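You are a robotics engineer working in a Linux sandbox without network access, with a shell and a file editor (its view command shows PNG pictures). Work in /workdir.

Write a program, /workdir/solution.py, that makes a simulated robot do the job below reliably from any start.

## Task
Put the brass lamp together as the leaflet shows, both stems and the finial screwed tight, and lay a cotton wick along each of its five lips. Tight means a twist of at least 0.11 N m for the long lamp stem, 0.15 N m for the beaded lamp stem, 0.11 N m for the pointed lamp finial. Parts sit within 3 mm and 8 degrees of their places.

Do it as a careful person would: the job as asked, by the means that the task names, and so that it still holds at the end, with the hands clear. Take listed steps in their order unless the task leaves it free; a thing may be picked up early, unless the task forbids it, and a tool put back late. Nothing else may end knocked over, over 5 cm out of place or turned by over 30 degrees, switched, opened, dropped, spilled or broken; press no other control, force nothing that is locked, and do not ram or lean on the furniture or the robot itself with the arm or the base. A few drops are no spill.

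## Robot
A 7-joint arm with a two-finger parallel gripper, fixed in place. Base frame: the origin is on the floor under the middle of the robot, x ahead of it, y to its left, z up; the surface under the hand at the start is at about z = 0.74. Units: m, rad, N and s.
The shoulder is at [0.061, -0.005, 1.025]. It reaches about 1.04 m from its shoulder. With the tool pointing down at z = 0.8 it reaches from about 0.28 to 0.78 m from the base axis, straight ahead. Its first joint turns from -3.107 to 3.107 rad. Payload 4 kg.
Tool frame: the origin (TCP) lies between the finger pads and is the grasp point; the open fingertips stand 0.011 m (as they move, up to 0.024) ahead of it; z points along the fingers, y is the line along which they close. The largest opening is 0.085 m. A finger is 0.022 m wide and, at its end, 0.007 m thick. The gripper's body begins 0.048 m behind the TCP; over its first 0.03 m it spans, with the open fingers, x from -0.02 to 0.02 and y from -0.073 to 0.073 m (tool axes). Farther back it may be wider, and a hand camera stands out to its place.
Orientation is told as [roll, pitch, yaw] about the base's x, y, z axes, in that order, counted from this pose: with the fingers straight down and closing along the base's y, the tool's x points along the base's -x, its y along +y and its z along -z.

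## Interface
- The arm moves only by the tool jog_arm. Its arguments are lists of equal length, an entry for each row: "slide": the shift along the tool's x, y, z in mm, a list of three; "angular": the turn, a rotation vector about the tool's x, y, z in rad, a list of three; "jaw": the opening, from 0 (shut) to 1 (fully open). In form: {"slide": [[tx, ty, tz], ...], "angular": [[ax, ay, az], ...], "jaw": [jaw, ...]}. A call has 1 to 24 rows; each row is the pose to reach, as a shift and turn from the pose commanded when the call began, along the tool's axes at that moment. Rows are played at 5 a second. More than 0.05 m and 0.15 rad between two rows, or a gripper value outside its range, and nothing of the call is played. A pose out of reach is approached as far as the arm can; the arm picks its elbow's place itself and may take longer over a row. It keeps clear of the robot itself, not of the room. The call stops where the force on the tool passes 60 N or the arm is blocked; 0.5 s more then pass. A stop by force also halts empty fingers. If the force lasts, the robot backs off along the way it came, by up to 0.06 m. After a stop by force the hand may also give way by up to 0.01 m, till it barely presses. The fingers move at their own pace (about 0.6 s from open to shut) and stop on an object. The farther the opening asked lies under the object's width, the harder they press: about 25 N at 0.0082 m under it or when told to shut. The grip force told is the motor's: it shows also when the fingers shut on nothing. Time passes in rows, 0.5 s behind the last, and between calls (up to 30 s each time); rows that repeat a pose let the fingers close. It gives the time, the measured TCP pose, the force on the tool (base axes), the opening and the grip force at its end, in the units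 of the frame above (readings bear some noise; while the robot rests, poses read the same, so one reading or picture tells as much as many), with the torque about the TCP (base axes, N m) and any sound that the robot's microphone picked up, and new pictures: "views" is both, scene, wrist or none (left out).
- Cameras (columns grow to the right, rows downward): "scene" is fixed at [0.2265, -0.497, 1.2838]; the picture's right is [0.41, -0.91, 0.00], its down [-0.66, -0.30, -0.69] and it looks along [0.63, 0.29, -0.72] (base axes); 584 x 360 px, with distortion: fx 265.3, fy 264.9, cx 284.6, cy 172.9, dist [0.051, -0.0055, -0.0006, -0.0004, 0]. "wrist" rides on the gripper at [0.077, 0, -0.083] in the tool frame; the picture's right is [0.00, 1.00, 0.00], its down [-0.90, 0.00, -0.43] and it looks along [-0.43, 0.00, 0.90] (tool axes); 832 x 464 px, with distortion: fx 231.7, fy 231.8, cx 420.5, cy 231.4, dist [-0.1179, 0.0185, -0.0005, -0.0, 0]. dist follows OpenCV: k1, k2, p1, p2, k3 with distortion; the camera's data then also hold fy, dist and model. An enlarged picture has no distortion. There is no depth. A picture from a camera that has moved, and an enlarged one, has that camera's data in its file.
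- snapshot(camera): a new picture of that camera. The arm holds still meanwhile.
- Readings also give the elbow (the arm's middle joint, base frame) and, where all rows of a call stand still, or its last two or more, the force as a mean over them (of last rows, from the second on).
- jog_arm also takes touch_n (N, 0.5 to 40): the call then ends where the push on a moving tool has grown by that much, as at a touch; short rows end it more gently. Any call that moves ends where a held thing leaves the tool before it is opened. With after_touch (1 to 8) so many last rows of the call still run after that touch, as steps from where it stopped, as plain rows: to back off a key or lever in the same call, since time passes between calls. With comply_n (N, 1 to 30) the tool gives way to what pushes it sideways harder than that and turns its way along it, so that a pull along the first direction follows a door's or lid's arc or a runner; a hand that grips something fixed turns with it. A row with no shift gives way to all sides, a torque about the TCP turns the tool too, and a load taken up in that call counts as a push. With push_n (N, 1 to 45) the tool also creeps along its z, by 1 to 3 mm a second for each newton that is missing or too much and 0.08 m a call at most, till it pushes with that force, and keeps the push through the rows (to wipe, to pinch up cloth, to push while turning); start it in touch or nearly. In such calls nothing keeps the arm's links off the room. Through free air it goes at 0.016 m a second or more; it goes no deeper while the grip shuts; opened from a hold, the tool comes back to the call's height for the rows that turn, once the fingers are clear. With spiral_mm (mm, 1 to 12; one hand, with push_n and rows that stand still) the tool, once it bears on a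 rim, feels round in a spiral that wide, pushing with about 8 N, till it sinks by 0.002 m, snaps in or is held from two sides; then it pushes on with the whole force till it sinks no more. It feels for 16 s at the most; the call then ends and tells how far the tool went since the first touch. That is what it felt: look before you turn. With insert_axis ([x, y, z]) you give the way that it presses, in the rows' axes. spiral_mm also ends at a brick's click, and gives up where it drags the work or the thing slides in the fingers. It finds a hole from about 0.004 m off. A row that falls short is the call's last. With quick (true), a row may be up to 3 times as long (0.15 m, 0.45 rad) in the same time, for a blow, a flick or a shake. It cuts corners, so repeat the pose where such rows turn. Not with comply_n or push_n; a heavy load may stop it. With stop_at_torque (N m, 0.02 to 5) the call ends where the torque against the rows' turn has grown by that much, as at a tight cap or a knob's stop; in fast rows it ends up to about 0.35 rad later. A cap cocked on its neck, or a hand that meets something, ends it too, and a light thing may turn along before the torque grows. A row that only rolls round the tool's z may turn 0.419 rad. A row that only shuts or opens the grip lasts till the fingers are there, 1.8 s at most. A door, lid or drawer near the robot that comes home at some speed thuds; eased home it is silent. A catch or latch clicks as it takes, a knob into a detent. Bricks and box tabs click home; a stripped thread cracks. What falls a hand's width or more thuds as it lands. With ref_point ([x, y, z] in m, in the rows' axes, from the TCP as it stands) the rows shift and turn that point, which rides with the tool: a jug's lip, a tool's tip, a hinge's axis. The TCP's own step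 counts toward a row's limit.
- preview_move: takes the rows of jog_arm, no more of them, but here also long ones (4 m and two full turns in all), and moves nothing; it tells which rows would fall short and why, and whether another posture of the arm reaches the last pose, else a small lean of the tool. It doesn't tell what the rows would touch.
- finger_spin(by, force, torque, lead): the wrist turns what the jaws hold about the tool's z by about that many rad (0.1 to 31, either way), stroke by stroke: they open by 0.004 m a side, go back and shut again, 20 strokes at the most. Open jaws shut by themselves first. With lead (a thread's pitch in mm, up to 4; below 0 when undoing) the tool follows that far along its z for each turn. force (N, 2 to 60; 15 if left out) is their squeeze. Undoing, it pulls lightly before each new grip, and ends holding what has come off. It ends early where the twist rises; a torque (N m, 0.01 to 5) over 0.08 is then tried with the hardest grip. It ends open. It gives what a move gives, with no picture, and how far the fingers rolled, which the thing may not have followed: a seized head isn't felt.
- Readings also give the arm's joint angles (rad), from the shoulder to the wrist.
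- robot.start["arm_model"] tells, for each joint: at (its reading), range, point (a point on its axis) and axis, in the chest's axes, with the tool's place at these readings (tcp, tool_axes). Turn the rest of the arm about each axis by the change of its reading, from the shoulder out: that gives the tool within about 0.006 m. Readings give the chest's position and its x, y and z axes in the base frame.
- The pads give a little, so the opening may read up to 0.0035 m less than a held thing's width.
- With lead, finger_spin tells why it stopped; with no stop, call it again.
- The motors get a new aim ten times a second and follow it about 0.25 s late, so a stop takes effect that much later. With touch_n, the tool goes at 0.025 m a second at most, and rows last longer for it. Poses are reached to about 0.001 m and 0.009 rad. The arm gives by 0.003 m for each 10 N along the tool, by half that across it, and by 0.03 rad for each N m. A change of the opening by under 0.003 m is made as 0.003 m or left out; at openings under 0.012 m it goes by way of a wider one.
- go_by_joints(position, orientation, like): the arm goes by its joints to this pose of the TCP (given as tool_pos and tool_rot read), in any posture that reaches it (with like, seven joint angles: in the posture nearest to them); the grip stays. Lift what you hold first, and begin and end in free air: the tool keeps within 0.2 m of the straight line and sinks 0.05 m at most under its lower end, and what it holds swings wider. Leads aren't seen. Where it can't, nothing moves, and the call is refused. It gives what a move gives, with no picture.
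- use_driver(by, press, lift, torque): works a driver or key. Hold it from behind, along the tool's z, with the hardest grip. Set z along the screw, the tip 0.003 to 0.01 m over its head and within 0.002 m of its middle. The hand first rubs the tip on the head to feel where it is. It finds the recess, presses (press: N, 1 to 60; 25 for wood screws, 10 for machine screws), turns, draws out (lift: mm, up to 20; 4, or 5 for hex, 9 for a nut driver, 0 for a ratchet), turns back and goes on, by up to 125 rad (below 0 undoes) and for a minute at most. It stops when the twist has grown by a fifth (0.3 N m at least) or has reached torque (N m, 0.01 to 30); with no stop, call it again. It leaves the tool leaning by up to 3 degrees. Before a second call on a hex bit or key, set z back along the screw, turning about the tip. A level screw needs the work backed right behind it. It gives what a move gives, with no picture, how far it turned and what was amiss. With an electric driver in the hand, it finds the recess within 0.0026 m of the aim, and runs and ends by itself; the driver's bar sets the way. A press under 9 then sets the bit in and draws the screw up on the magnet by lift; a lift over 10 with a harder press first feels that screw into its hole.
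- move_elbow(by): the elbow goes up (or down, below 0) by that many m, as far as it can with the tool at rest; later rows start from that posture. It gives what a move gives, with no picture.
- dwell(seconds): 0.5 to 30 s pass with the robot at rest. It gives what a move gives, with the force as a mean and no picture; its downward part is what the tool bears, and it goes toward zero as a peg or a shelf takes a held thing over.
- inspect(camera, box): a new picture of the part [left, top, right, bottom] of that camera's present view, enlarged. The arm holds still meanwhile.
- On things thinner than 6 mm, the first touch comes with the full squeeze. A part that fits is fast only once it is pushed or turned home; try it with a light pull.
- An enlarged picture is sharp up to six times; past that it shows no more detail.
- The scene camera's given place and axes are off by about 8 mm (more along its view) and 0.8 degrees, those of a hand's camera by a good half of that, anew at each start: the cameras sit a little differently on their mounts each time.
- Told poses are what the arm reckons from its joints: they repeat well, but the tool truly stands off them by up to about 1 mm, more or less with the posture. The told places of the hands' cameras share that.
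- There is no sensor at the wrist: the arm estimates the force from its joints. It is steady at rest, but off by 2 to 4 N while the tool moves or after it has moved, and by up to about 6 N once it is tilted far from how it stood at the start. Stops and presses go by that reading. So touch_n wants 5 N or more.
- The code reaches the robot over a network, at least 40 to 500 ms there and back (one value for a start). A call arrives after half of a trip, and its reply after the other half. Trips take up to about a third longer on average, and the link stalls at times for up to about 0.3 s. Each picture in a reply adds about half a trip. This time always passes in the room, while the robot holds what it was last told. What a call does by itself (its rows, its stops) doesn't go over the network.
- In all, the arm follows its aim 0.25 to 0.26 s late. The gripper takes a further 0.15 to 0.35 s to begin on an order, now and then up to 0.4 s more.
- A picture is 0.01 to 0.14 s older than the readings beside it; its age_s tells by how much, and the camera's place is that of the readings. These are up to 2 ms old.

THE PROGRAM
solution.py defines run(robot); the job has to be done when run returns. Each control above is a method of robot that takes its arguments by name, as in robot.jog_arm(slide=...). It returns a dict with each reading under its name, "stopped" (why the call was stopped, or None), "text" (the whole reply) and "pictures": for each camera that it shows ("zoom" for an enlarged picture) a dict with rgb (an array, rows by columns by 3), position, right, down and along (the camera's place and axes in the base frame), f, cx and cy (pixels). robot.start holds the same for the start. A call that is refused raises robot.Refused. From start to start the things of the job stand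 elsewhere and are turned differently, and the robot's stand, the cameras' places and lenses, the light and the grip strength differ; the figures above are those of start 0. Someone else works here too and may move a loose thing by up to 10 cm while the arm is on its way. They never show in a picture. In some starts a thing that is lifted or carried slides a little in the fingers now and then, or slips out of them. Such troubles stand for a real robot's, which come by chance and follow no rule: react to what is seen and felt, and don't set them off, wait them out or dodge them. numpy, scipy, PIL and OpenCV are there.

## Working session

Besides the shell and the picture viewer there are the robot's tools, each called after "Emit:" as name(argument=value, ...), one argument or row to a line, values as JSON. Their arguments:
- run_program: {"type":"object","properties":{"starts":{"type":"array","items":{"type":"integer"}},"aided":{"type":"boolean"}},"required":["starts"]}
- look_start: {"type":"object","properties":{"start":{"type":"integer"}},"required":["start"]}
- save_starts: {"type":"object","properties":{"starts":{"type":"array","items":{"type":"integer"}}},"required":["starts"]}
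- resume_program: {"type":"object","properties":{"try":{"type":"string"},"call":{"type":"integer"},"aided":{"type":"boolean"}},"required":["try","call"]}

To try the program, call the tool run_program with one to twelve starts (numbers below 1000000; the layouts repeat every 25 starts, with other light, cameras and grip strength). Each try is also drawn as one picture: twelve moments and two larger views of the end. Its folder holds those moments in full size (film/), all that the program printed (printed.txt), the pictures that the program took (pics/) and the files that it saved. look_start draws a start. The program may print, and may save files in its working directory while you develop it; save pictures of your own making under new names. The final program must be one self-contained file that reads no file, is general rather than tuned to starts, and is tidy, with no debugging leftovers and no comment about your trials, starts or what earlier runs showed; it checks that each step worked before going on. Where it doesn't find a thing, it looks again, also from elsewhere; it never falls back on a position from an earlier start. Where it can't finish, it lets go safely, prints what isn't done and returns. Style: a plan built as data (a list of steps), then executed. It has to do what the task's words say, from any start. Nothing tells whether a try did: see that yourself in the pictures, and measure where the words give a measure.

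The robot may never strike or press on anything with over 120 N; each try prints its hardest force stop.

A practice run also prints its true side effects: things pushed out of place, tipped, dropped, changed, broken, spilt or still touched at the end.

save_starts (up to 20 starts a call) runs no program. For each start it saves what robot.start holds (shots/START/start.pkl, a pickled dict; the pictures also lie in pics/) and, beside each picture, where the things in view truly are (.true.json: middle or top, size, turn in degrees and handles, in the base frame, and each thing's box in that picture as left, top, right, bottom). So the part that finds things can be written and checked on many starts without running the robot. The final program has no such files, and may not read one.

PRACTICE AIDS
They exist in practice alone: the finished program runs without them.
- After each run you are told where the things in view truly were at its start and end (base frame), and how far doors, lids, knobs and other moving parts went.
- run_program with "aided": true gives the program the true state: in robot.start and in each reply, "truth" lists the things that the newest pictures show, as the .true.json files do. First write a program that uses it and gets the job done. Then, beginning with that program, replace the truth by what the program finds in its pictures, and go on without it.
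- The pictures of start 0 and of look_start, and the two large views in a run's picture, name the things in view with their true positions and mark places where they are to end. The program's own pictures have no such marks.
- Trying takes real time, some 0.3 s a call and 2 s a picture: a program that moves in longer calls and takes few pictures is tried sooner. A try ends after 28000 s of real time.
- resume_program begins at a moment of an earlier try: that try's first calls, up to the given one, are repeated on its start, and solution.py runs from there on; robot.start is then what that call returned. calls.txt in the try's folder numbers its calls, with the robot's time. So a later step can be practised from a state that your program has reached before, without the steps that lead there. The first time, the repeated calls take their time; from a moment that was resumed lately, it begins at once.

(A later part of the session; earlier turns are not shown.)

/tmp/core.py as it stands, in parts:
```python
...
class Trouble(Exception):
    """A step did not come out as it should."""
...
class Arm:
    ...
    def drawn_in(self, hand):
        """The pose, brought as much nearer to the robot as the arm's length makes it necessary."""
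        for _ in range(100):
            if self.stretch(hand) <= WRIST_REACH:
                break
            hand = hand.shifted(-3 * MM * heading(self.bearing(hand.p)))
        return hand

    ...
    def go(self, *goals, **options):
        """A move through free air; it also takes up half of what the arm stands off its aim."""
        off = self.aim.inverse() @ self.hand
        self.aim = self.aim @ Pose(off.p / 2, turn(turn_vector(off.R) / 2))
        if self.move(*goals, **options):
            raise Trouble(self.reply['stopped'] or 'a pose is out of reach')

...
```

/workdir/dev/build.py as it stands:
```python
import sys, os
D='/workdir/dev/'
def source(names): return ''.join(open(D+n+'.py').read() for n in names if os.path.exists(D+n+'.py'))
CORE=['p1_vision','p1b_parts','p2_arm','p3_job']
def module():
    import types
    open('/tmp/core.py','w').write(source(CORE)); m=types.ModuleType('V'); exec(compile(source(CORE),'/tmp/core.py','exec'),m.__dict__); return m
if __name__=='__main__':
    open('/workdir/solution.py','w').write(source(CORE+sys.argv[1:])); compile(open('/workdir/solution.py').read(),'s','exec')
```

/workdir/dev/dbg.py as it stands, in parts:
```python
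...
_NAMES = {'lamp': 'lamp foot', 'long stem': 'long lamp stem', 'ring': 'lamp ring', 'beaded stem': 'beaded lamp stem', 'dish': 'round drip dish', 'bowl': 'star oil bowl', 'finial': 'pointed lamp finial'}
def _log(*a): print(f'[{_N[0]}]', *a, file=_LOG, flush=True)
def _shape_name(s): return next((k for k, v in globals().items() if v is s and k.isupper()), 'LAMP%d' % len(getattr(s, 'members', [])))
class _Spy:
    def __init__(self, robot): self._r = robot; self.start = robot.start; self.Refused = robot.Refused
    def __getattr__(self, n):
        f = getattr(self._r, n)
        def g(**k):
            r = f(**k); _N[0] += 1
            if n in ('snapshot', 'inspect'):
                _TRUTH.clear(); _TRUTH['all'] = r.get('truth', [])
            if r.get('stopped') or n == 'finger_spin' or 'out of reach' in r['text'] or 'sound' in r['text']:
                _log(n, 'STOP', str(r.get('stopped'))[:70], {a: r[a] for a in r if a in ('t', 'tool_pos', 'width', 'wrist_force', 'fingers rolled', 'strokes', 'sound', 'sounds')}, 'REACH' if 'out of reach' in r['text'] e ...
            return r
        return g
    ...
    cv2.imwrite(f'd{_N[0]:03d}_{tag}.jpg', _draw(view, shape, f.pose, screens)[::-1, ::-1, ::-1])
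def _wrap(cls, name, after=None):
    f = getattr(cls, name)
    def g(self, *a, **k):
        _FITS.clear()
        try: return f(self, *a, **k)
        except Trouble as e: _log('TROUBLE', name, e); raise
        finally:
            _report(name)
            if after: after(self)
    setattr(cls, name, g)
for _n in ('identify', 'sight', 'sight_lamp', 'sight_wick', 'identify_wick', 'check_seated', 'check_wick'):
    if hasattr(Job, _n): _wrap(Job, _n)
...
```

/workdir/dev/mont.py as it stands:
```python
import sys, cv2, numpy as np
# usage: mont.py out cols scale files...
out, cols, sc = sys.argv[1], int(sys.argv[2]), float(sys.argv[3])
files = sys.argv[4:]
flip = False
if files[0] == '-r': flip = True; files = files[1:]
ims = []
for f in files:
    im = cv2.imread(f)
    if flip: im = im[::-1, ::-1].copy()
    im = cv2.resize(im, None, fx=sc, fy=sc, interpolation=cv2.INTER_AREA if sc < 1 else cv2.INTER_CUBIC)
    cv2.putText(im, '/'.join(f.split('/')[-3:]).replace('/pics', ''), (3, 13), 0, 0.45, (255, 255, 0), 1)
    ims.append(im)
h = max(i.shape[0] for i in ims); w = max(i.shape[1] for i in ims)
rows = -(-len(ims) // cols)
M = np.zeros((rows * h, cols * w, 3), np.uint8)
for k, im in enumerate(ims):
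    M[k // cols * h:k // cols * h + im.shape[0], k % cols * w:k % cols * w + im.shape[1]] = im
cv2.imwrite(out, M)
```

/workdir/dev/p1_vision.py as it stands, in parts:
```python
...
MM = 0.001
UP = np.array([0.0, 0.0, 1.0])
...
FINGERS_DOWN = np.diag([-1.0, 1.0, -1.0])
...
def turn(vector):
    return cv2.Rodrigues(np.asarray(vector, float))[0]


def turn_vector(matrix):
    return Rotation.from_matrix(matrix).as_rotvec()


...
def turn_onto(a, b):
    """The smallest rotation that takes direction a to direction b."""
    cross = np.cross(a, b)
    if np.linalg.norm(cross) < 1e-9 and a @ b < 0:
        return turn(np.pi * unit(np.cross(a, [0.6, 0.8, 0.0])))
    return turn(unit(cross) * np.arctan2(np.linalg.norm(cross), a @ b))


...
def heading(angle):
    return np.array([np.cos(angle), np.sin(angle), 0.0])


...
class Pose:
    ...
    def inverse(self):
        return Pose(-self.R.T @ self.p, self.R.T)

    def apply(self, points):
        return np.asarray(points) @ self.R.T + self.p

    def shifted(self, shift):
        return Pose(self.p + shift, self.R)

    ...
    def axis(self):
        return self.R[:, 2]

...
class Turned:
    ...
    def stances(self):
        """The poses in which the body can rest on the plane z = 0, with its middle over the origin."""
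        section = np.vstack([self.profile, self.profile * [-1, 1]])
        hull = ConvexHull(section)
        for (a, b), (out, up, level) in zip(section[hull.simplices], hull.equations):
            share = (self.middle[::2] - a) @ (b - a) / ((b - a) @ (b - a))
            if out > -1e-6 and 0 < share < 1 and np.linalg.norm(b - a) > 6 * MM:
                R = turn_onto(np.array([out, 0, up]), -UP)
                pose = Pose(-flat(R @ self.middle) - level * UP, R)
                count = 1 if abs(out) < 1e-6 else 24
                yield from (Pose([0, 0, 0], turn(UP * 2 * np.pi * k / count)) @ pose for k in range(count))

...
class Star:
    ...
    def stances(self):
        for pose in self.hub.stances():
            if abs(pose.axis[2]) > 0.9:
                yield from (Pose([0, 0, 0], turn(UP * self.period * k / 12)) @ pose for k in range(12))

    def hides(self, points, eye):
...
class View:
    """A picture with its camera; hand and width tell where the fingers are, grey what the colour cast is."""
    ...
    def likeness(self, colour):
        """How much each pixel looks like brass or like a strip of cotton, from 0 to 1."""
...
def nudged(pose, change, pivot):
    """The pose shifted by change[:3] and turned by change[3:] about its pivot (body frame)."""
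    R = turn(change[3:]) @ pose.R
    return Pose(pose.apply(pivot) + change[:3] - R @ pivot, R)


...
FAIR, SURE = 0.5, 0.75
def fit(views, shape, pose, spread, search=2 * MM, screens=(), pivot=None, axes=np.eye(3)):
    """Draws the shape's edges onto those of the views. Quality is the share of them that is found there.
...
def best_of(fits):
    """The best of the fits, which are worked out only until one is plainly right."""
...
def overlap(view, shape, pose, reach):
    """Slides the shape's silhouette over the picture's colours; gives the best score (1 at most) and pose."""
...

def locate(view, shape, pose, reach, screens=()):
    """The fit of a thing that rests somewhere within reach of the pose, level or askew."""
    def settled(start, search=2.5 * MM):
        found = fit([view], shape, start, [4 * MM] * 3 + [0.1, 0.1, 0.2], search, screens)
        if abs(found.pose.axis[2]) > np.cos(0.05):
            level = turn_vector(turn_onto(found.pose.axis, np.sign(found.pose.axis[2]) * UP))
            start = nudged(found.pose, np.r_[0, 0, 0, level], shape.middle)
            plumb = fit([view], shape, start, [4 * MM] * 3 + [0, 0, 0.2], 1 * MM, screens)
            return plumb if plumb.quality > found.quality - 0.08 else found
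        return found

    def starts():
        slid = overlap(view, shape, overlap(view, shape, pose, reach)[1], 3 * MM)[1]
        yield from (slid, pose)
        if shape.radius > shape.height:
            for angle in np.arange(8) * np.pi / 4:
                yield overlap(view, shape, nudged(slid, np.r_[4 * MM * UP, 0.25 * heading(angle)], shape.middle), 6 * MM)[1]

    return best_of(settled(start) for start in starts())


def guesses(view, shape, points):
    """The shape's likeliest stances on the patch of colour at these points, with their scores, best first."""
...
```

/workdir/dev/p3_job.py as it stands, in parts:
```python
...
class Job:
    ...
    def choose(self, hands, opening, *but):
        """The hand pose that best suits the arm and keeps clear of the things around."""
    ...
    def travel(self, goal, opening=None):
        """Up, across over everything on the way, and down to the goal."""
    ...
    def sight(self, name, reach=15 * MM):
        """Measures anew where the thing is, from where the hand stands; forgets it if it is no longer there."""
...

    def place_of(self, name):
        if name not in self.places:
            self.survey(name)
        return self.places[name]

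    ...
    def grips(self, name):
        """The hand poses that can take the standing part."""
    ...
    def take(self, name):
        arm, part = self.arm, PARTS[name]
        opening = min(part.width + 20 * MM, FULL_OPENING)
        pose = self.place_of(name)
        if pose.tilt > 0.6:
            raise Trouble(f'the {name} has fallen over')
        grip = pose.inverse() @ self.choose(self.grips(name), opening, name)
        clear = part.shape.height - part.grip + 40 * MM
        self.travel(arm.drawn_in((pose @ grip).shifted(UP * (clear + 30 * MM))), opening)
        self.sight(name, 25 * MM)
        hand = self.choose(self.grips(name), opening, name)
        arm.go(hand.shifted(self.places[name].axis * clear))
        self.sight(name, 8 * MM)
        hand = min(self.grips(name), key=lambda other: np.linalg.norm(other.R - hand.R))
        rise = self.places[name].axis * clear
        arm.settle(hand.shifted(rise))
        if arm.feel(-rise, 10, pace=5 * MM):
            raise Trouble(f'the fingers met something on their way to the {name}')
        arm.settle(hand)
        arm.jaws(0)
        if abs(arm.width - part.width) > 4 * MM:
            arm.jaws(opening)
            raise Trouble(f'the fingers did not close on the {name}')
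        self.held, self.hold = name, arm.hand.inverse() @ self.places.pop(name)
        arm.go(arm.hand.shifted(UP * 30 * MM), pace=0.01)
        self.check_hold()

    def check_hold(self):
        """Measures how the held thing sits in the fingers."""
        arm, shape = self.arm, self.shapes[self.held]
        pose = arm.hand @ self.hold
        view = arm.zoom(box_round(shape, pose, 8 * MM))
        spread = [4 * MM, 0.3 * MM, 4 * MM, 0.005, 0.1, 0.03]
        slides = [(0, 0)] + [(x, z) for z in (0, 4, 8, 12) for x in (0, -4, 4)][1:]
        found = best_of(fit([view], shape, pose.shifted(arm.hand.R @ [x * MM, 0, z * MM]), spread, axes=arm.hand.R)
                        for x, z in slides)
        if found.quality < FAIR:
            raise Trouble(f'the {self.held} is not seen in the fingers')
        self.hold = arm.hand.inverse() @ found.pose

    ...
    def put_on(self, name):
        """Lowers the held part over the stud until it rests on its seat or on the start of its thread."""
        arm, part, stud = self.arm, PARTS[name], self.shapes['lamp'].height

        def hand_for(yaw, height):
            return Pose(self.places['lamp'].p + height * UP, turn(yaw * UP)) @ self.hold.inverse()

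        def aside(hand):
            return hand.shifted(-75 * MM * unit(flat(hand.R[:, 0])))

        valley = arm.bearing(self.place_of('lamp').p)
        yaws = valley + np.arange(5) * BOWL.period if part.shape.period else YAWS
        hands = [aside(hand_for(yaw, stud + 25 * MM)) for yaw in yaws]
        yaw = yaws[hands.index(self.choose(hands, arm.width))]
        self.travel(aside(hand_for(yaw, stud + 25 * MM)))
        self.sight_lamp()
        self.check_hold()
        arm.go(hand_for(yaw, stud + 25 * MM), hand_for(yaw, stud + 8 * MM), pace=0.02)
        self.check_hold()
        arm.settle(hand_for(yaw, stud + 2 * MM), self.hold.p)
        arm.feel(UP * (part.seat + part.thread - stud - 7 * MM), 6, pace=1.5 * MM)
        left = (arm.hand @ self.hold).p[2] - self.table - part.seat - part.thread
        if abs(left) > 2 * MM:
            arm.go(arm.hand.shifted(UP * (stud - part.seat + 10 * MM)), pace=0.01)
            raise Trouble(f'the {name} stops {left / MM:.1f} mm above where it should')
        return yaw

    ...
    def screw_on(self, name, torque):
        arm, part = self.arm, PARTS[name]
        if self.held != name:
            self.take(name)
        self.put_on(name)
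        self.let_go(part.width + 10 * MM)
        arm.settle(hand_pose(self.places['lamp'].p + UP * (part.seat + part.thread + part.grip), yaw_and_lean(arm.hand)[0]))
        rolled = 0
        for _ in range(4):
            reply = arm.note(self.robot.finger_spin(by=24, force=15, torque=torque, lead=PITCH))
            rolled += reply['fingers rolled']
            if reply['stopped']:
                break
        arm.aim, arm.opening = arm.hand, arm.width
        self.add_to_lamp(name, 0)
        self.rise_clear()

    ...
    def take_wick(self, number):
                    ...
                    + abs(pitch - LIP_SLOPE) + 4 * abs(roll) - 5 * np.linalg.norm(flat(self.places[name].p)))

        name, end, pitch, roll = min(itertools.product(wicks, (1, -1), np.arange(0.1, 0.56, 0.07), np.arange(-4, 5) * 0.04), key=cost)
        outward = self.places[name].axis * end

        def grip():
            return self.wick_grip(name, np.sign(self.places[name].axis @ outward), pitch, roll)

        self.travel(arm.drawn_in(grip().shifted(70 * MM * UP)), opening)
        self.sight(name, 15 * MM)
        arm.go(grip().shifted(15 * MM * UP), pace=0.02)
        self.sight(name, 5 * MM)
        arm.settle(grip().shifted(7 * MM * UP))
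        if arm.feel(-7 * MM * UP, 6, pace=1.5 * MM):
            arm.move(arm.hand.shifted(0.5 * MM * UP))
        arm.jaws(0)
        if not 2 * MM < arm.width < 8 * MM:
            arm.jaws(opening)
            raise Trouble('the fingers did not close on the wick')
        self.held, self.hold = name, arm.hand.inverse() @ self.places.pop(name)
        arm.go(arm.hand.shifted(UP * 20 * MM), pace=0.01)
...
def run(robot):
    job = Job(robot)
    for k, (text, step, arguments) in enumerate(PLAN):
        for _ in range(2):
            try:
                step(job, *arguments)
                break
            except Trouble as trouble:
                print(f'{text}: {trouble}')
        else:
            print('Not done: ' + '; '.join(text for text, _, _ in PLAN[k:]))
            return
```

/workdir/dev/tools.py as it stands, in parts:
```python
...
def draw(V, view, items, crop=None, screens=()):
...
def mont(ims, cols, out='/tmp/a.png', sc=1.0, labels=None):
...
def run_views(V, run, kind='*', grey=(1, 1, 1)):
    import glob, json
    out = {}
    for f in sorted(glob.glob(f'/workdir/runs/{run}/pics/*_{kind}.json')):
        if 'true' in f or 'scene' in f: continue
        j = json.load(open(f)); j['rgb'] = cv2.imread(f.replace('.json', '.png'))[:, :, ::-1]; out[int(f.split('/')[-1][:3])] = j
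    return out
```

```bash
cd /workdir; for s in 0 2; do grep -E "wick [0-9]|TROUBLE|finger_spin" runs/020_start$s/dbg.txt | cut -c1-250; done; echo; tail -25 runs/020_start10/dbg.txt | cut -c1-250; echo; head -30 runs/020_start1/dbg.txt | cut -c1-250
```

```text
[60] finger_spin STOP None {'t': 166.1, 'tool_pos': [0.5762, -0.0595, 0.8387], 'wrist_force': [-1.9, 1.7, -0.3], 'width': 0.0453, 'fingers rolled': 16.057, 'strokes': 6} 
[61] finger_spin STOP the twist at the wrist rose to the torque asked for {'t': 193.8, 'tool_pos': [0.576, -0.0592, 0.8378], 'wrist_force': [-1.5, 1.2, 2.0], 'width': 0.0453, 'fingers rolled': 2.513, 'strokes': 3} 
[108] finger_spin STOP None {'t': 339.4, 'tool_pos': [0.5765, -0.0595, 0.9283], 'wrist_force': [-0.4, 1.5, 0.9], 'width': 0.0411, 'fingers rolled': 16.057, 'strokes': 6} 
[109] finger_spin STOP the twist at the wrist rose to the torque asked for {'t': 374.8, 'tool_pos': [0.5762, -0.0596, 0.9278], 'wrist_force': [-1.7, 1.1, 0.6], 'width': 0.0411, 'fingers rolled': 2.985, 'strokes': 4} 
[190] finger_spin STOP None {'t': 579.6, 'tool_pos': [0.5766, -0.0594, 1.0078], 'wrist_force': [-0.3, 1.1, 1.0], 'width': 0.0396, 'fingers rolled': 15.882, 'strokes': 6} 
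[191] finger_spin STOP None {'t': 651.9, 'tool_pos': [0.5768, -0.0596, 1.0056], 'wrist_force': [-1.9, 1.3, 1.5], 'width': 0.0405, 'fingers rolled': 15.708, 'strokes': 6} 
[192] finger_spin STOP the twist at the wrist rose to the torque asked for {'t': 688.5, 'tool_pos': [0.5761, -0.0592, 1.0058], 'wrist_force': [-1.8, 0.4, -0.1], 'width': 0.0399, 'fingers rolled': 3.368, 'strokes': 4} 
[229] wick 2 0.84156245 0.7624709663645924 [ 1.32  0.28 -0.35] [57.3   0.3   0.29]
[255] wick 3 0.79452056 0.8064299979606971 [ 1.91  1.01 -0.4 ] [57.3  -0.21  0.57]
[279] wick 1 0.7671233 0.8793704464166974 [ 1.88 -0.3  -0.36] [57.29  0.92  0.25]
[303] wick 4 0.79452056 0.8961948238189534 [ 2.3   0.42 -0.47] [57.29  0.81  0.32]
[331] wick 0 0.8082192 0.8782013381573013 [ 1.88  1.01 -0.37] [57.3   0.5   0.26]
[61] finger_spin STOP None {'t': 175.8, 'tool_pos': [0.6421, 0.0505, 0.8391], 'wrist_force': [-0.7, 0.3, 1.0], 'width': 0.0448, 'fingers rolled': 16.057, 'strokes': 6} 
[62] finger_spin STOP the twist at the wrist rose to the torque asked for {'t': 202.9, 'tool_pos': [0.6408, 0.0496, 0.838], 'wrist_force': [0.4, 0.1, -0.6], 'width': 0.0448, 'fingers rolled': 2.356, 'strokes': 3} 
[117] finger_spin STOP None {'t': 372.6, 'tool_pos': [0.6413, 0.0507, 0.931], 'wrist_force': [-0.1, 0.2, 1.1], 'width': 0.0416, 'fingers rolled': 15.882, 'strokes': 6} 
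[118] finger_spin STOP the twist at the wrist rose to the torque asked for {'t': 398.8, 'tool_pos': [0.641, 0.0497, 0.9311], 'wrist_force': [-0.6, 0.0, 0.5], 'width': 0.0416, 'fingers rolled': 3.142, 'strokes': 3} 
[188] finger_spin STOP None {'t': 598.4, 'tool_pos': [0.6414, 0.0504, 1.0095], 'wrist_force': [0.6, 0.8, 0.9], 'width': 0.0392, 'fingers rolled': 15.533, 'strokes': 6} 
[189] finger_spin STOP None {'t': 670.9, 'tool_pos': [0.641, 0.0506, 1.0072], 'wrist_force': [-0.2, -1.0, 4.1], 'width': 0.0399, 'fingers rolled': 15.708, 'strokes': 6} 
[190] finger_spin STOP the twist at the wrist rose to the torque asked for {'t': 708.7, 'tool_pos': [0.6406, 0.0502, 1.0071], 'wrist_force': [-1.0, -0.7, 0.7], 'width': 0.0388, 'fingers rolled': 3.805, 'strokes': 4} 
[225] wick 2 0.8082192 0.4180962841367163 [ 2.56  0.25 -0.46] [57.29  1.17  0.27]
[248] wick 3 0.8082192 0.6890469989202991 [ 1.96  0.63 -0.39] [57.3   0.18  0.44]
[274] wick 1 0.8082192 0.6850022230869647 [ 2.5   0.63 -0.44] [57.3  -0.59  0.29]
[295] wick 4 0.79452056 0.7830484396656421 [ 1.98  0.35 -0.47] [57.29  0.86  0.35]
[322] wick 0 0.79452056 0.7823056513380791 [ 1.62  0.81 -0.35] [57.29  0.78  0.15]

[154] check_hold BOWL q0.78 n243 x1 [582.68 -45.01 981.13] tilt 0.1 bowl [-5.31  0.01 -0.87] 0
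[154]    hold [-0.36  0.39 39.87] axis [  0.2    0.01 -57.3 ] w 0.0231
[159] jog_arm STOP stopped in row 7: the force on the tool changed by as much as was aske {'t': 436.8, 'tool_pos': [0.5827, -0.0448, 0.9793], 'wrist_force': [1.9, -0.4, -2.6], 'width': 0.0231} 
[160]    jaws 37.0 -> 36.7 [582.7 -44.8 979.3]
[161] ===== 7 screw the finial on t 440.3 cpu 11
[163] sight FINIAL q0.90 n143 x2 [528.08 113.52 744.13] tilt 0.0 finial [ 0.08 -0.48  0.13] 0
[165] sight FINIAL q0.91 n137 x2 [528.07 113.57 744.11] tilt 0.2 finial [ 0.02 -0.56  0.11] 0
[172]    jaws 0.0 -> 26.0 [527.6 113.5 782.1]
[174] check_hold FINIAL q0.75 n138 x1 [528.28 113.03 773.69] tilt 0.2 finial [ 0.2  -1.08 -0.31] 0
[174]    hold [ 0.74  0.49 38.11] axis [ -0.16  -0.11 -57.3 ] w 0.026
[176] sight_lamp LAMP6 q0.90 n360 x1 [582.99 -44.65 739.  ] tilt 0.0 foot [-1.01  0.34 -1.  ] 0
[177] check_hold FINIAL q0.65 n138 x12 [508.27 -32.16 998.07] tilt 0.2 finial [ 0.4  -1.13  0.07] 0
[177]    hold [ 0.83  0.47 38.03] axis [ -0.2   -0.08 -57.3 ] w 0.026
[179] check_hold FINIAL q0.68 n138 x12 [582.47 -44.57 980.92] tilt 0.2 finial [-0.43 -0.55 -0.08] 0
[179]    hold [ 0.83  0.48 38.08] axis [ -0.24  -0.07 -57.3 ] w 0.026
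[184] settle 5 [-0.15 -0.28  1.25] [ 0.24 -0.07 -0.22]
[185] jog_arm STOP stopped in row 5: the force on the tool changed by as much as was aske {'t': 476.7, 'tool_pos': [0.5825, -0.0445, 1.0139], 'wrist_force': [1.0, -0.4, 0.0], 'width': 0.026} 
[186] TROUBLE screw the finial on the finial stops 3.8 mm above where it should
[186] ===== 7 screw the finial on t 478.4 cpu 13
[188] sight_lamp LAMP6 q0.94 n360 x1 [583.03 -44.83 739.2 ] tilt 0.0 foot [-0.97 -0.84 -0.8 ] 0
[189] TROUBLE check_hold the finial is not seen in the fingers
[189] check_hold FINIAL q0.41 n145 x12 [507.3  -31.27 992.16] tilt 1.7 finial [-2.7  -0.32 -2.86] 2
[189]    hold [ 0.83  0.48 38.08] axis [ -0.24  -0.07 -57.3 ] w 0.026
[189] TROUBLE screw the finial on the finial is not seen in the fingers
[189] END

[0] ===== 0 find the parts t 0.0 cpu 0
[4] identify LONG_STEM q0.79 n228 x2 [734.6   83.52 743.7 ] tilt 0.0 stem [ 0.62  0.5  -0.55] 0
[5] identify BEADED_STEM q0.77 n281 x4 [738.87 193.48 744.92] tilt 0.2 stem [-0.28  1.4   0.67] 0
[6] identify BOWL q0.88 n335 x24 [ 703.03 -273.87  748.89] tilt 0.1 bowl [-2.97  0.15  0.89] 0
[7] identify RING q0.86 n147 x12 [618.6  198.52 745.02] tilt 0.6 ring [-0.39  0.44  1.02] 0
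[8] identify LAMP1 q0.78 n322 x2 [ 570.75 -108.68  739.95] tilt 0.0 foot [ 0.75 -0.68 -0.05] 0
[9] identify FINIAL q0.78 n153 x2 [614.06  88.29 744.88] tilt 0.0 finial [0.06 0.29 0.88] 0
[10] identify DISH q0.86 n110 x14 [ 542.87 -279.76  762.18] tilt 178.9 dish [ 0.98 -3.91 -3.81] 0
[10] {'long stem': [735.0, 84.0, 744.0], 'beaded stem': [739.0, 194.0, 745.0], 'bowl': [703.0, -274.0, 749.0], 'ring': [619.0, 198.0, 746.0], 'lamp': [571.0, -109.0, 740.0], 'finial': [614.0, 88.0, 745.0], 'dish': [543.0, -280.0, 762.0]}
[10] ===== 1 calibrate the camera t 7.9 cpu 3
[13] sight LAMP1 q0.83 n339 x2 [ 570.68 -107.95  741.21] tilt 0.0 foot [0.68 0.05 1.21] 0
[15] sight LAMP1 q0.94 n253 x2 [ 569.45 -108.14  741.62] tilt 0.0 foot [-0.55 -0.14  1.62] 0
[17] sight LAMP1 q0.84 n338 x2 [ 570.09 -108.01  741.27] tilt 0.1 foot [ 0.11 -0.02  1.27] 0
[19] sight LAMP1 q0.87 n339 x2 [ 569.96 -108.12  741.32] tilt 0.0 foot [-0.04 -0.12  1.32] 0
[21] sight LAMP1 q0.88 n337 x2 [ 569.68 -108.25  741.32] tilt 0.1 foot [-0.28 -0.28  1.32] 0
[23] sight LAMP1 q0.69 n336 x14 [ 569.46 -108.27  741.21] tilt 0.0 foot [-0.54 -0.27  1.21] 0
[25] sight LAMP1 q0.92 n236 x2 [ 569.74 -108.01  741.41] tilt 0.0 foot [-0.26 -0.01  1.41] 0
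[27] sight LAMP1 q0.75 n345 x12 [ 569.36 -109.38  740.88] tilt 0.0 foot [-0.63 -1.38  0.88] 0
[29] sight LAMP1 q0.68 n342 x12 [ 568.56 -108.16  741.09] tilt 0.0 foot [-1.44 -0.16  1.09] 0
[31] sight LAMP1 q0.70 n341 x12 [ 569.23 -108.5   741.32] tilt 0.1 foot [-0.73 -0.51  1.32] 0
[31] mount [ 0.68 -1.04  2.64] [ 0.01 -0.24  0.3 ] [ 569.78 -108.19  738.39]
[31] ===== 2 screw the long stem onto the foot t 55.3 cpu 6
[34] sight LONG_STEM q0.77 n223 x2 [733.74  82.21 741.6 ] tilt 0.0 stem [-0.26 -0.79 -2.65] 0
[36] sight LONG_STEM q0.70 n220 x4 [733.33  82.35 742.01] tilt 0.1 stem [-0.64 -0.74 -2.24] 0
[41]    jaws 0.0 -> 30.0 [733.2  82.2 798.9]
[43] check_hold LONG_STEM q0.77 n225 x1 [734.32  82.08 772.27] tilt 0.3 stem [-0.93 -0.02 -0.98] 0
[43]    hold [ 0.52  0.12 56.23] axis [ -0.31   0.12 -57.3 ] w 0.03
[45] sight_lamp LAMP1 q0.92 n240 x1 [ 569.48 -108.24  738.52] tilt 0.0 foot [-0.53 -0.25 -1.48] 0
[46] check_hold LONG_STEM q0.68 n225 x12 [495.41 -94.81 812.56] tilt 0.5 stem [-1.03  0.14 -1.69] 0
[46]    hold [ 0.41  0.09 56.54] axis [ -0.81   0.15 -57.29] w 0.03
```

View /workdir/runs/020_start0/film.png

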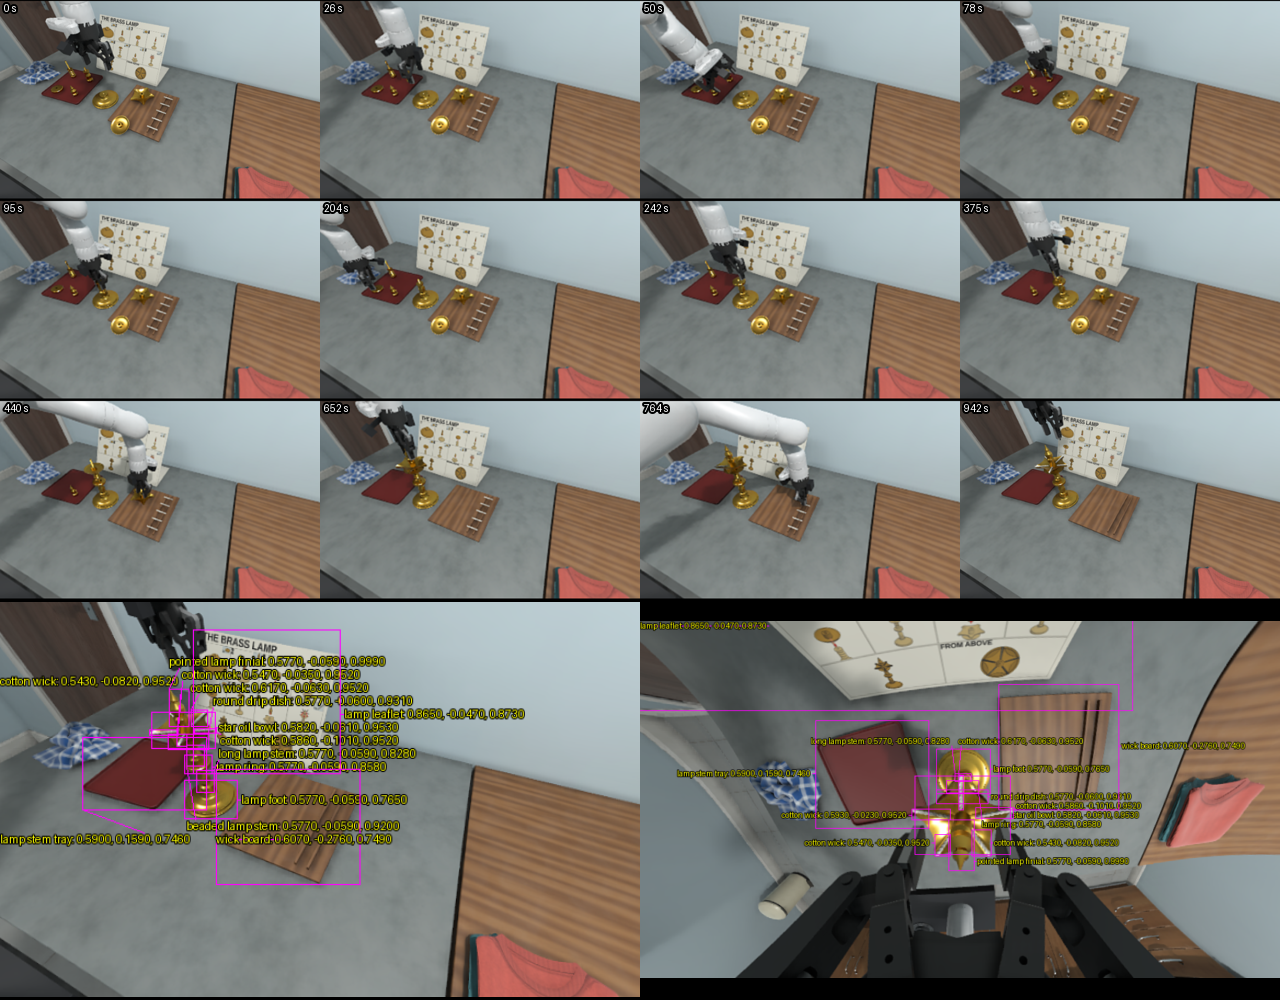

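```bash
cd /workdir && tail -14 runs/020_start10/calls.txt | cut -c1-260; python3 dev/mont.py /tmp/a.png 2 0.7 runs/020_start10/d177_check_hold.jpg runs/020_start10/d179_check_hold.jpg runs/020_start10/d189_check_hold.jpg runs/020_start1/d010_identify.jpg; ls runs/020_start10/pics | tail -8
```

```text
176 464.8 s inspect
177 465.1 s inspect
178 467.9 s jog_arm
179 468.0 s inspect
180 469.6 s jog_arm
181 471.0 s jog_arm
182 472.4 s jog_arm
183 473.7 s jog_arm
184 475.1 s jog_arm
185 476.7 s jog_arm
186 478.4 s jog_arm
187 480.6 s jog_arm
188 480.7 s inspect
189 481.0 s inspect
204_zoom.json
204_zoom.png
206_zoom.json
206_zoom.png
215_zoom.json
215_zoom.png
216_zoom.json
216_zoom.png
```

View /tmp/a.png

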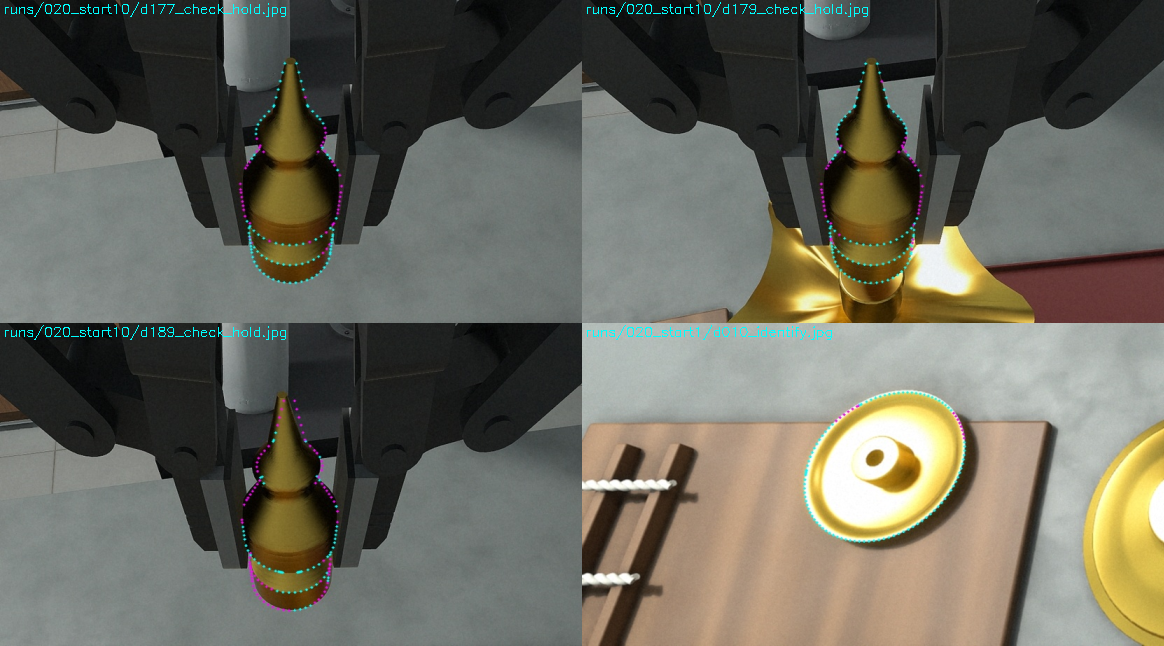

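```bash
cd /workdir && sed -n '/lay a wick along lip 1/,/lip 3/p' runs/020_start0/dbg.txt | cut -c1-200; ls runs/020_start0/pics | tail -60 | tr '\n' ' '; cat runs/020_start0/pics/$(ls runs/020_start0/pics | grep json | tail -1) | head -c 900
```

```text
[193] ===== 8 lay a wick along lip 1 t 691.0 cpu 12
[198] identify WICK q0.68 n73 x2 [ 696.98 -380.63  758.8 ] tilt 92.2 wick [ 0.1  -4.14 -2.08] 0
[200] identify WICK q0.77 n73 x1 [ 650.48 -380.72  758.41] tilt 91.6 wick [-0.47 -4.23 -2.24] 0
[201] identify WICK q0.77 n73 x1 [ 604.06 -380.65  758.21] tilt 91.2 wick [-0.88 -4.16 -2.27] 0
[202] identify WICK q0.77 n73 x1 [ 557.28 -380.93  757.65] tilt 90.7 wick [-1.56 -4.43 -2.65] 0
[203] identify WICK q0.73 n73 x2 [ 510.78 -380.89  757.48] tilt 90.2 wick [-2.09 -4.39 -2.6 ] 0
[206] sight WICK q0.81 n73 x1 [ 696.42 -378.15  758.74] tilt 92.4 wick [-0.48 -1.67 -2.25] 0
[208] sight WICK q0.84 n73 x1 [ 696.32 -379.01  758.36] tilt 91.5 wick [-0.6  -2.52 -2.24] 0
[214]    jaws 0.0 -> 5.7 [ 697.2 -343.7  783.6]
[219] sight_lamp LAMP7 q0.69 n479 x21 [576.16 -60.08 739.38] tilt 0.1 foot [-0.8  -1.1  -0.62] 0
[226]    jaws 12.0 -> 12.0 [542.5 -30.1 981. ]
[229] wick 2 0.84156245 0.7624709663645924 [ 1.32  0.28 -0.35] [57.3   0.3   0.29]
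[229] check_wick WICK q0.84 n73 x1 [563.13 -49.14 947.37] tilt 80.0 wick [-0.64 -0.31 -0.54] 11
[229] ===== 9 lay a wick along lip 2 t 744.9 cpu 17
[231] sight WICK q0.82 n73 x1 [ 652.84 -378.39  758.62] tilt 92.2 wick [-0.24 -1.9  -2.3 ] 0
[233] sight WICK q0.82 n73 x1 [ 652.79 -379.72  757.95] tilt 91.2 wick [-0.29 -3.22 -2.56] 0
[238] settle 5 [ 0.23  0.07 -0.88] [-0.04  0.06 -0.21]
[240]    jaws 0.0 -> 5.7 [ 653.1 -345.1  783.3]
[246] sight_lamp LAMP7 q0.72 n489 x21 [576.03 -60.08 739.37] tilt 0.2 foot [-0.88 -1.09 -0.63] 0
[252]    jaws 12.0 -> 12.3 [538.2 -83.5 981.3]
[255] wick 3 0.79452056 0.8064299979606971 [ 1.91  1.01 -0.4 ] [57.3  -0.21  0.57]
[255] check_wick WICK q0.79 n73 x1 [562.18 -70.5  947.31] tilt 79.7 wick [ 0.36 -0.4  -0.48] 11
[255] ===== 10 lay a wick along lip 3 t 797.0 cpu 22
239_zoom.json 239_zoom.png 241_zoom.json 241_zoom.png 249_zoom.json 249_zoom.png 253_zoom.json 253_zoom.png 255_zoom.json 255_zoom.png 263_zoom.json 263_zoom.png 265_zoom.json 265_zoom.png 267_zoom.json 267_zoom.png 277_zoom.json 277_zoom.png 281_zoom.json 281_zoom.png 283_zoom.json 283_zoom.png 290_zoom.json 290_zoom.png 295_zoom.json 295_zoom.png 297_zoom.json 297_zoom.png 303_zoom.json 303_zoom.png 306_zoom.json 306_zoom.png 308_zoom.json 308_zoom.png 315_zoom.json 315_zoom.png 318_zoom.json 318_zoom.png 320_zoom.json 320_zoom.png 328_zoom.json 328_zoom.png 331_zoom.json 331_zoom.png 333_zoom.json 333_zoom.png 340_zoom.json 340_zoom.png 344_zoom.json 344_zoom.png 346_zoom.json 346_zoom.png 355_zoom.json 355_zoom.png 358_zoom.json 358_zoom.png 360_zoom.json 360_zoom.png 369_zoom.json 369_zoom.png {"position": [0.6978, -0.0722, 1.1508], "right": [-0.0968, -0.9953, -0.0015], "down": [-0.9087, 0.0878, 0.4083], "along": [-0.4062, 0.0408, -0.9129], "f": 1137.3, "cx": 428.8, "cy":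 277.9, "age_s": 0.085}
```

```bash
cd /workdir && ls runs/020_start1/pics | head -24 | tr '\n' ' '; cat > /tmp/t.py <<'E'
import sys; sys.path.insert(0,'/workdir/dev')
import build, tools, numpy as np, cv2, json, glob
V=build.module()
P=tools.run_views(V,'020_start1')
k=[k for k in P if k<=12]; print(k)
view=V.View(P[k[-1] if len(sys.argv)<2 else int(sys.argv[1])])
pts=np.array([[0.542,-0.276,0.755]])+0.04*np.array([V.heading(a) for a in np.arange(12)*0.52])
ims=[(np.dstack([view.likeness('brass')]*3)*255).astype(np.uint8)[::-1,::-1].copy()]
for sc,pose in V.guesses(view,V.DISH,pts):
    f=V.locate(view,V.DISH,pose,0.004); print(sc,pose.p,pose.tilt,f.quality,f.count,f.pose.p,f.pose.tilt)
    ims.append(tools.draw(V,view,[(V.DISH,f.pose)]))
tools.mont(ims,2,sc=0.7)
E
python3 /tmp/t.py 10
```

```text
000_scene.json 000_scene.png 000_wrist.json 000_wrist.png 004_wrist.json 004_wrist.png 005_zoom.json 005_zoom.png 006_zoom.json 006_zoom.png 007_zoom.json 007_zoom.png 008_zoom.json 008_zoom.png 009_zoom.json 009_zoom.png 010_zoom.json 010_zoom.png 012_zoom.json 012_zoom.png 016_zoom.json 016_zoom.png 018_zoom.json 018_zoom.png [0, 4, 5, 6, 7, 8, 9, 10, 12]
-1.7369165661307306e-08 [ 0.581 -0.227  0.744] 0.0 0.0 0 [ 0.588 -0.219  0.744] 0.0
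-2.162705747821292e-08 [ 0.583 -0.222  0.762] 3.141592653589793 0.0 0 [ 0.59  -0.213  0.762] 3.141592653589793
```

View /tmp/a.png

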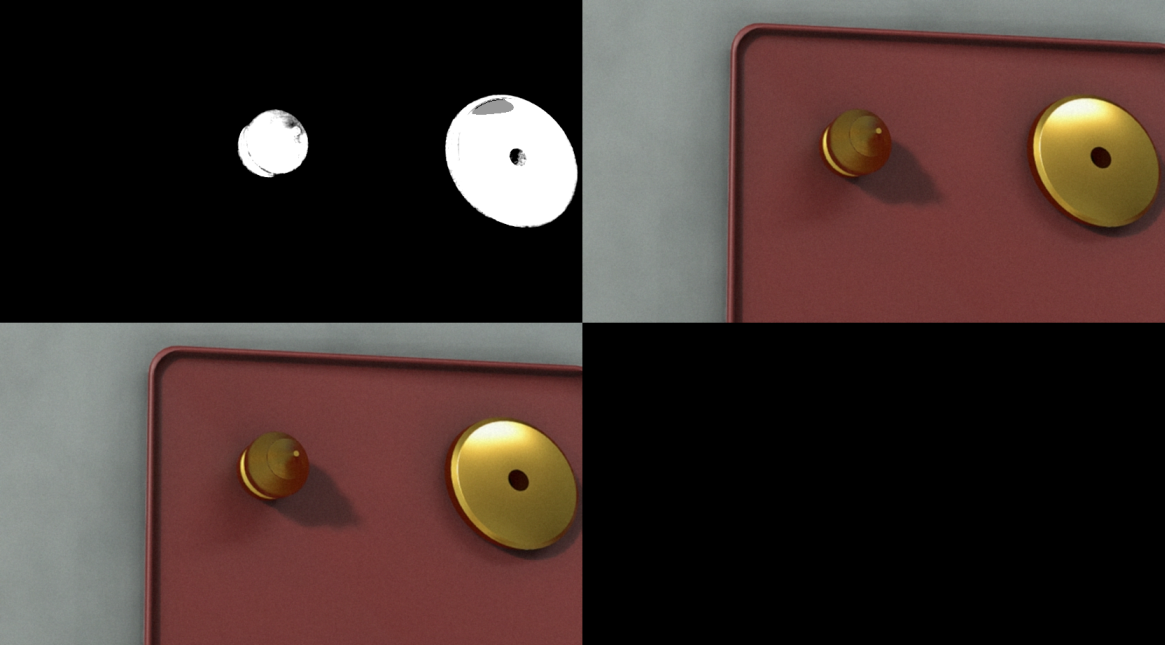

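```bash
cd /workdir && python3 /tmp/t.py 12
```

```text
[0, 4, 5, 6, 7, 8, 9, 10, 12]
0.6317647099494934 [ 0.543 -0.283  0.744] 0.0 0.6755319 188 [ 0.543 -0.284  0.743] 0.024559952042987398
0.6313650608062744 [ 0.543 -0.283  0.762] 3.141592653589793 0.6880734 109 [ 0.542 -0.283  0.761] 3.141592653589793
```

View /tmp/a.png

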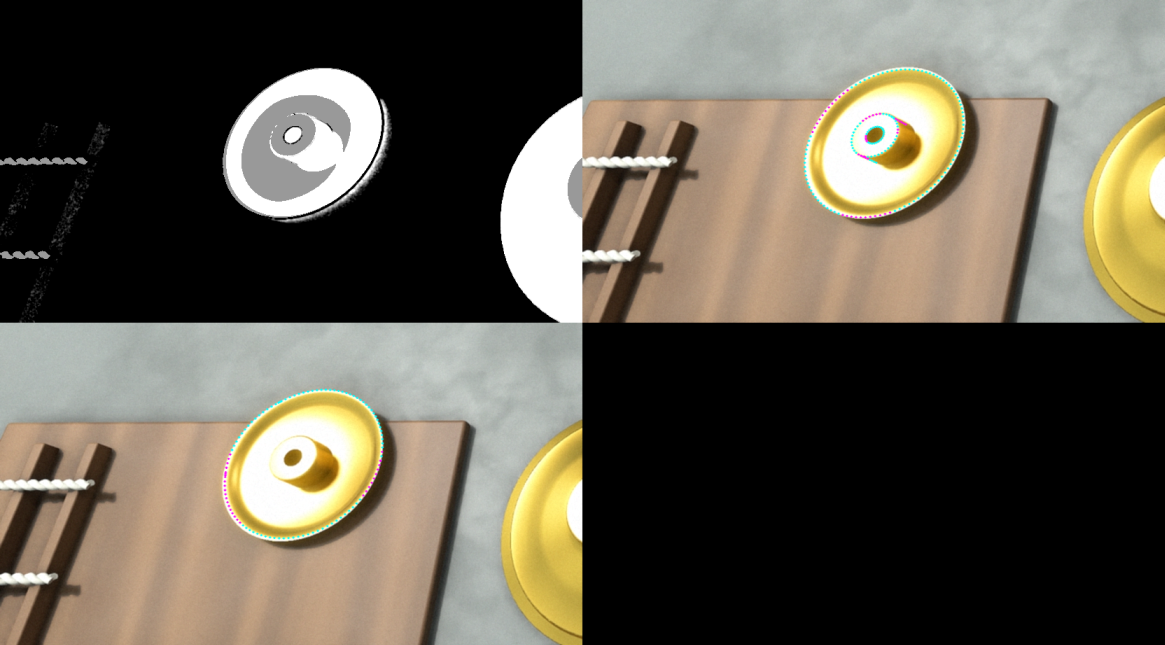

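```bash
cd /workdir && python3 - <<'E'
p='dev/p1_vision.py'; s=open(p).read()
s=s.replace("""            if out > -1e-6 and 0 < share < 1 and np.linalg.norm(b - a) > 6 * MM:""","""            if out > -1e-6 and up < 0.9 and 0 < share < 1 and np.linalg.norm(b - a) > 6 * MM:""")
s=s.replace("""        for pose in self.hub.stances():
            if abs(pose.axis[2]) > 0.9:
                yield from (Pose([0, 0, 0], turn(UP * self.period * k / 12)) @ pose for k in range(12))
""","""        return (Pose([0, 0, 0], turn(UP * self.period * k / 12)) for k in range(12))
""")
s=s.replace("""        yield from (slid, pose)
""","""        yield from (slid, pose)
        for rise in (4 * MM, -4 * MM):
            yield overlap(view, shape, slid.shifted(rise * UP), 8 * MM)[1]
""")
open(p,'w').write(s)
p='dev/p3_job.py'; s=open(p).read()
s=s.replace("""    def place_of(self, name):""","""    def measure(self, name, hand, opening):
        \"\"\"Comes down to the hand's pose over the thing and fixes its place from two pictures on the way.\"\"\"
        arm, shape = self.arm, self.shapes[name]
        aside = min((hand().shifted(30 * MM * UP + 50 * MM * side * hand().R[:, 1]) for side in (1, -1)), key=arm.stretch)
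        self.travel(arm.drawn_in(aside), opening)
        far = self.sight(name, 25 * MM)
        before = self.places[name]
        arm.go(hand().shifted(30 * MM * UP), hand())
        near = self.sight(name, 8 * MM)
        found = fit([near, far], shape, self.places[name], [4 * MM] * 3 + [0.1, 0.1, 0.2], 2 * MM)
        if found.quality < FAIR or np.linalg.norm(found.pose.apply(shape.middle) - before.apply(shape.middle)) > 10 * MM:
            raise Trouble(f'the {name} has moved')
        self.places[name] = levelled([near, far], shape, found).pose

    def place_of(self, name):""")
s=s.replace("""        self.travel(arm.drawn_in((pose @ grip).shifted(UP * (clear + 30 * MM))), opening)
        self.sight(name, 25 * MM)
        hand = self.choose(self.grips(name), opening, name)
        arm.go(hand.shifted(self.places[name].axis * clear))
        self.sight(name, 8 * MM)
        hand = min(self.grips(name), key=lambda other: np.linalg.norm(other.R - hand.R))
""","""        first = pose @ grip

        def grip():
            return min(self.grips(name), key=lambda other: np.linalg.norm(other.R - first.R))

        self.measure(name, lambda: grip().shifted(self.places[name].axis * clear), opening)
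        hand = grip()
""")
s=s.replace("""        self.travel(arm.drawn_in(grip().shifted(70 * MM * UP)), opening)
        self.sight(name, 15 * MM)
        arm.go(grip().shifted(15 * MM * UP), pace=0.02)
        self.sight(name, 5 * MM)
""","""        self.measure(name, lambda: grip().shifted(25 * MM * UP), opening)
""")
s=s.replace("spread = [4 * MM, 0.3 * MM, 4 * MM, 0.005, 0.1, 0.03]","spread = [4 * MM, 0.5 * MM, 4 * MM, 0.03, 0.1, 0.03]")
s=s.replace("""        left = (arm.hand @ self.hold).p[2]""","""        self.check_hold()
        left = (arm.hand @ self.hold).p[2]""")
s=s.replace("for _ in range(2):\n            try:","for _ in range(4):\n            try:")
open(p,'w').write(s)
p='dev/p1_vision.py'; s=open(p).read()
old=s[s.index("def locate("):s.index("    def starts():")]
s=s.replace(old,'''def levelled(views, shape, found, screens=()):
    """The fit made plumb, if it nearly is and the pictures bear that out."""
    if found.pose.tilt > 0.05:
        return found
    start = nudged(found.pose, np.r_[0, 0, 0, turn_vector(turn_onto(found.pose.axis, UP))], shape.middle)
    plumb = fit(views, shape, start, [4 * MM] * 3 + [0, 0, 0.2], 1 * MM, screens)
    return plumb if plumb.quality > found.quality - 0.08 else found


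def locate(view, shape, pose, reach, screens=()):
    """The fit of a thing that rests somewhere within reach of the pose, level or askew."""
''')
s=s.replace("return best_of(settled(start) for start in starts())","return levelled([view], shape, best_of(fit([view], shape, start, [4 * MM] * 3 + [0.1, 0.1, 0.2], 2.5 * MM, screens)\n                                           for start in starts()), screens)")
open(p,'w').write(s)

p='dev/dbg.py'; s=open(p).read()
s=s.replace("""            if r.get('stopped') or""","""            _watch(n, r)
            if r.get('stopped') or""")
s=s.replace("class _Spy:","""_LAST = {}; _REL = [None]
def _watch(n, r):
    job = _JOB[0]; T = [t for t in r.get('truth', []) if 'centre' in t]
    if job is None or not T: return
    hand = Pose(r['tool_pos'], Rotation.from_euler('xyz', r['tool_rot']).as_matrix() @ FINGERS_DOWN) if 'tool_pos' in r else job.arm.hand
    near = None
    if job.held:
        key = _NAMES.get(job.held, 'cotton wick'); c = [t for t in T if t['name'] == key]
        if c:
            near = min(c, key=lambda t: np.linalg.norm(hand.p - t['centre'])); rel = hand.inverse().apply(near['centre']) * 1000
            if _REL[0] is None or np.linalg.norm(rel - _REL[0]) > 2.0:
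                _log('   INHAND' if _REL[0] is None else '   SLID', key, rel, 'tilt', near.get('tilt'), 'hand', hand.p * 1000, 't', r.get('t')); _REL[0] = rel
    else: _REL[0] = None
    for t in T:
        if t['name'] == 'cotton wick' or 'napkin' in t['name']: continue
        c = np.array(t['centre']); old = _LAST.get(t['name']); _LAST[t['name']] = None if t is near else c
        if old is not None and t is not near and np.linalg.norm(c - old) > 0.008: _log('   MOVED', t['name'], old * 1000, c * 1000, 'tilt', t.get('tilt'), 'hand', hand.p * 1000)
class _Spy:""")
s=s.replace("('identify', 'sight', ","('identify', 'sight', 'measure', ")
s=s.replace("def _wrap(cls, name, after=None):\n    f = getattr(cls, name)\n    def g(self, *a, **k):\n        _FITS.clear()","def _wrap(cls, name, after=None):\n    f = getattr(cls, name)\n    def g(self, *a, **k):\n        _FITS.clear()")
open(p,'w').write(s)
E
python3 /tmp/t.py 12; python3 dev/build.py dbg
```

```text
[0, 4, 5, 6, 7, 8, 9, 10, 12]
0.6317647099494934 [ 0.543 -0.283  0.744] 0.0 0.82978725 188 [ 0.545 -0.279  0.75 ] 0.0
```

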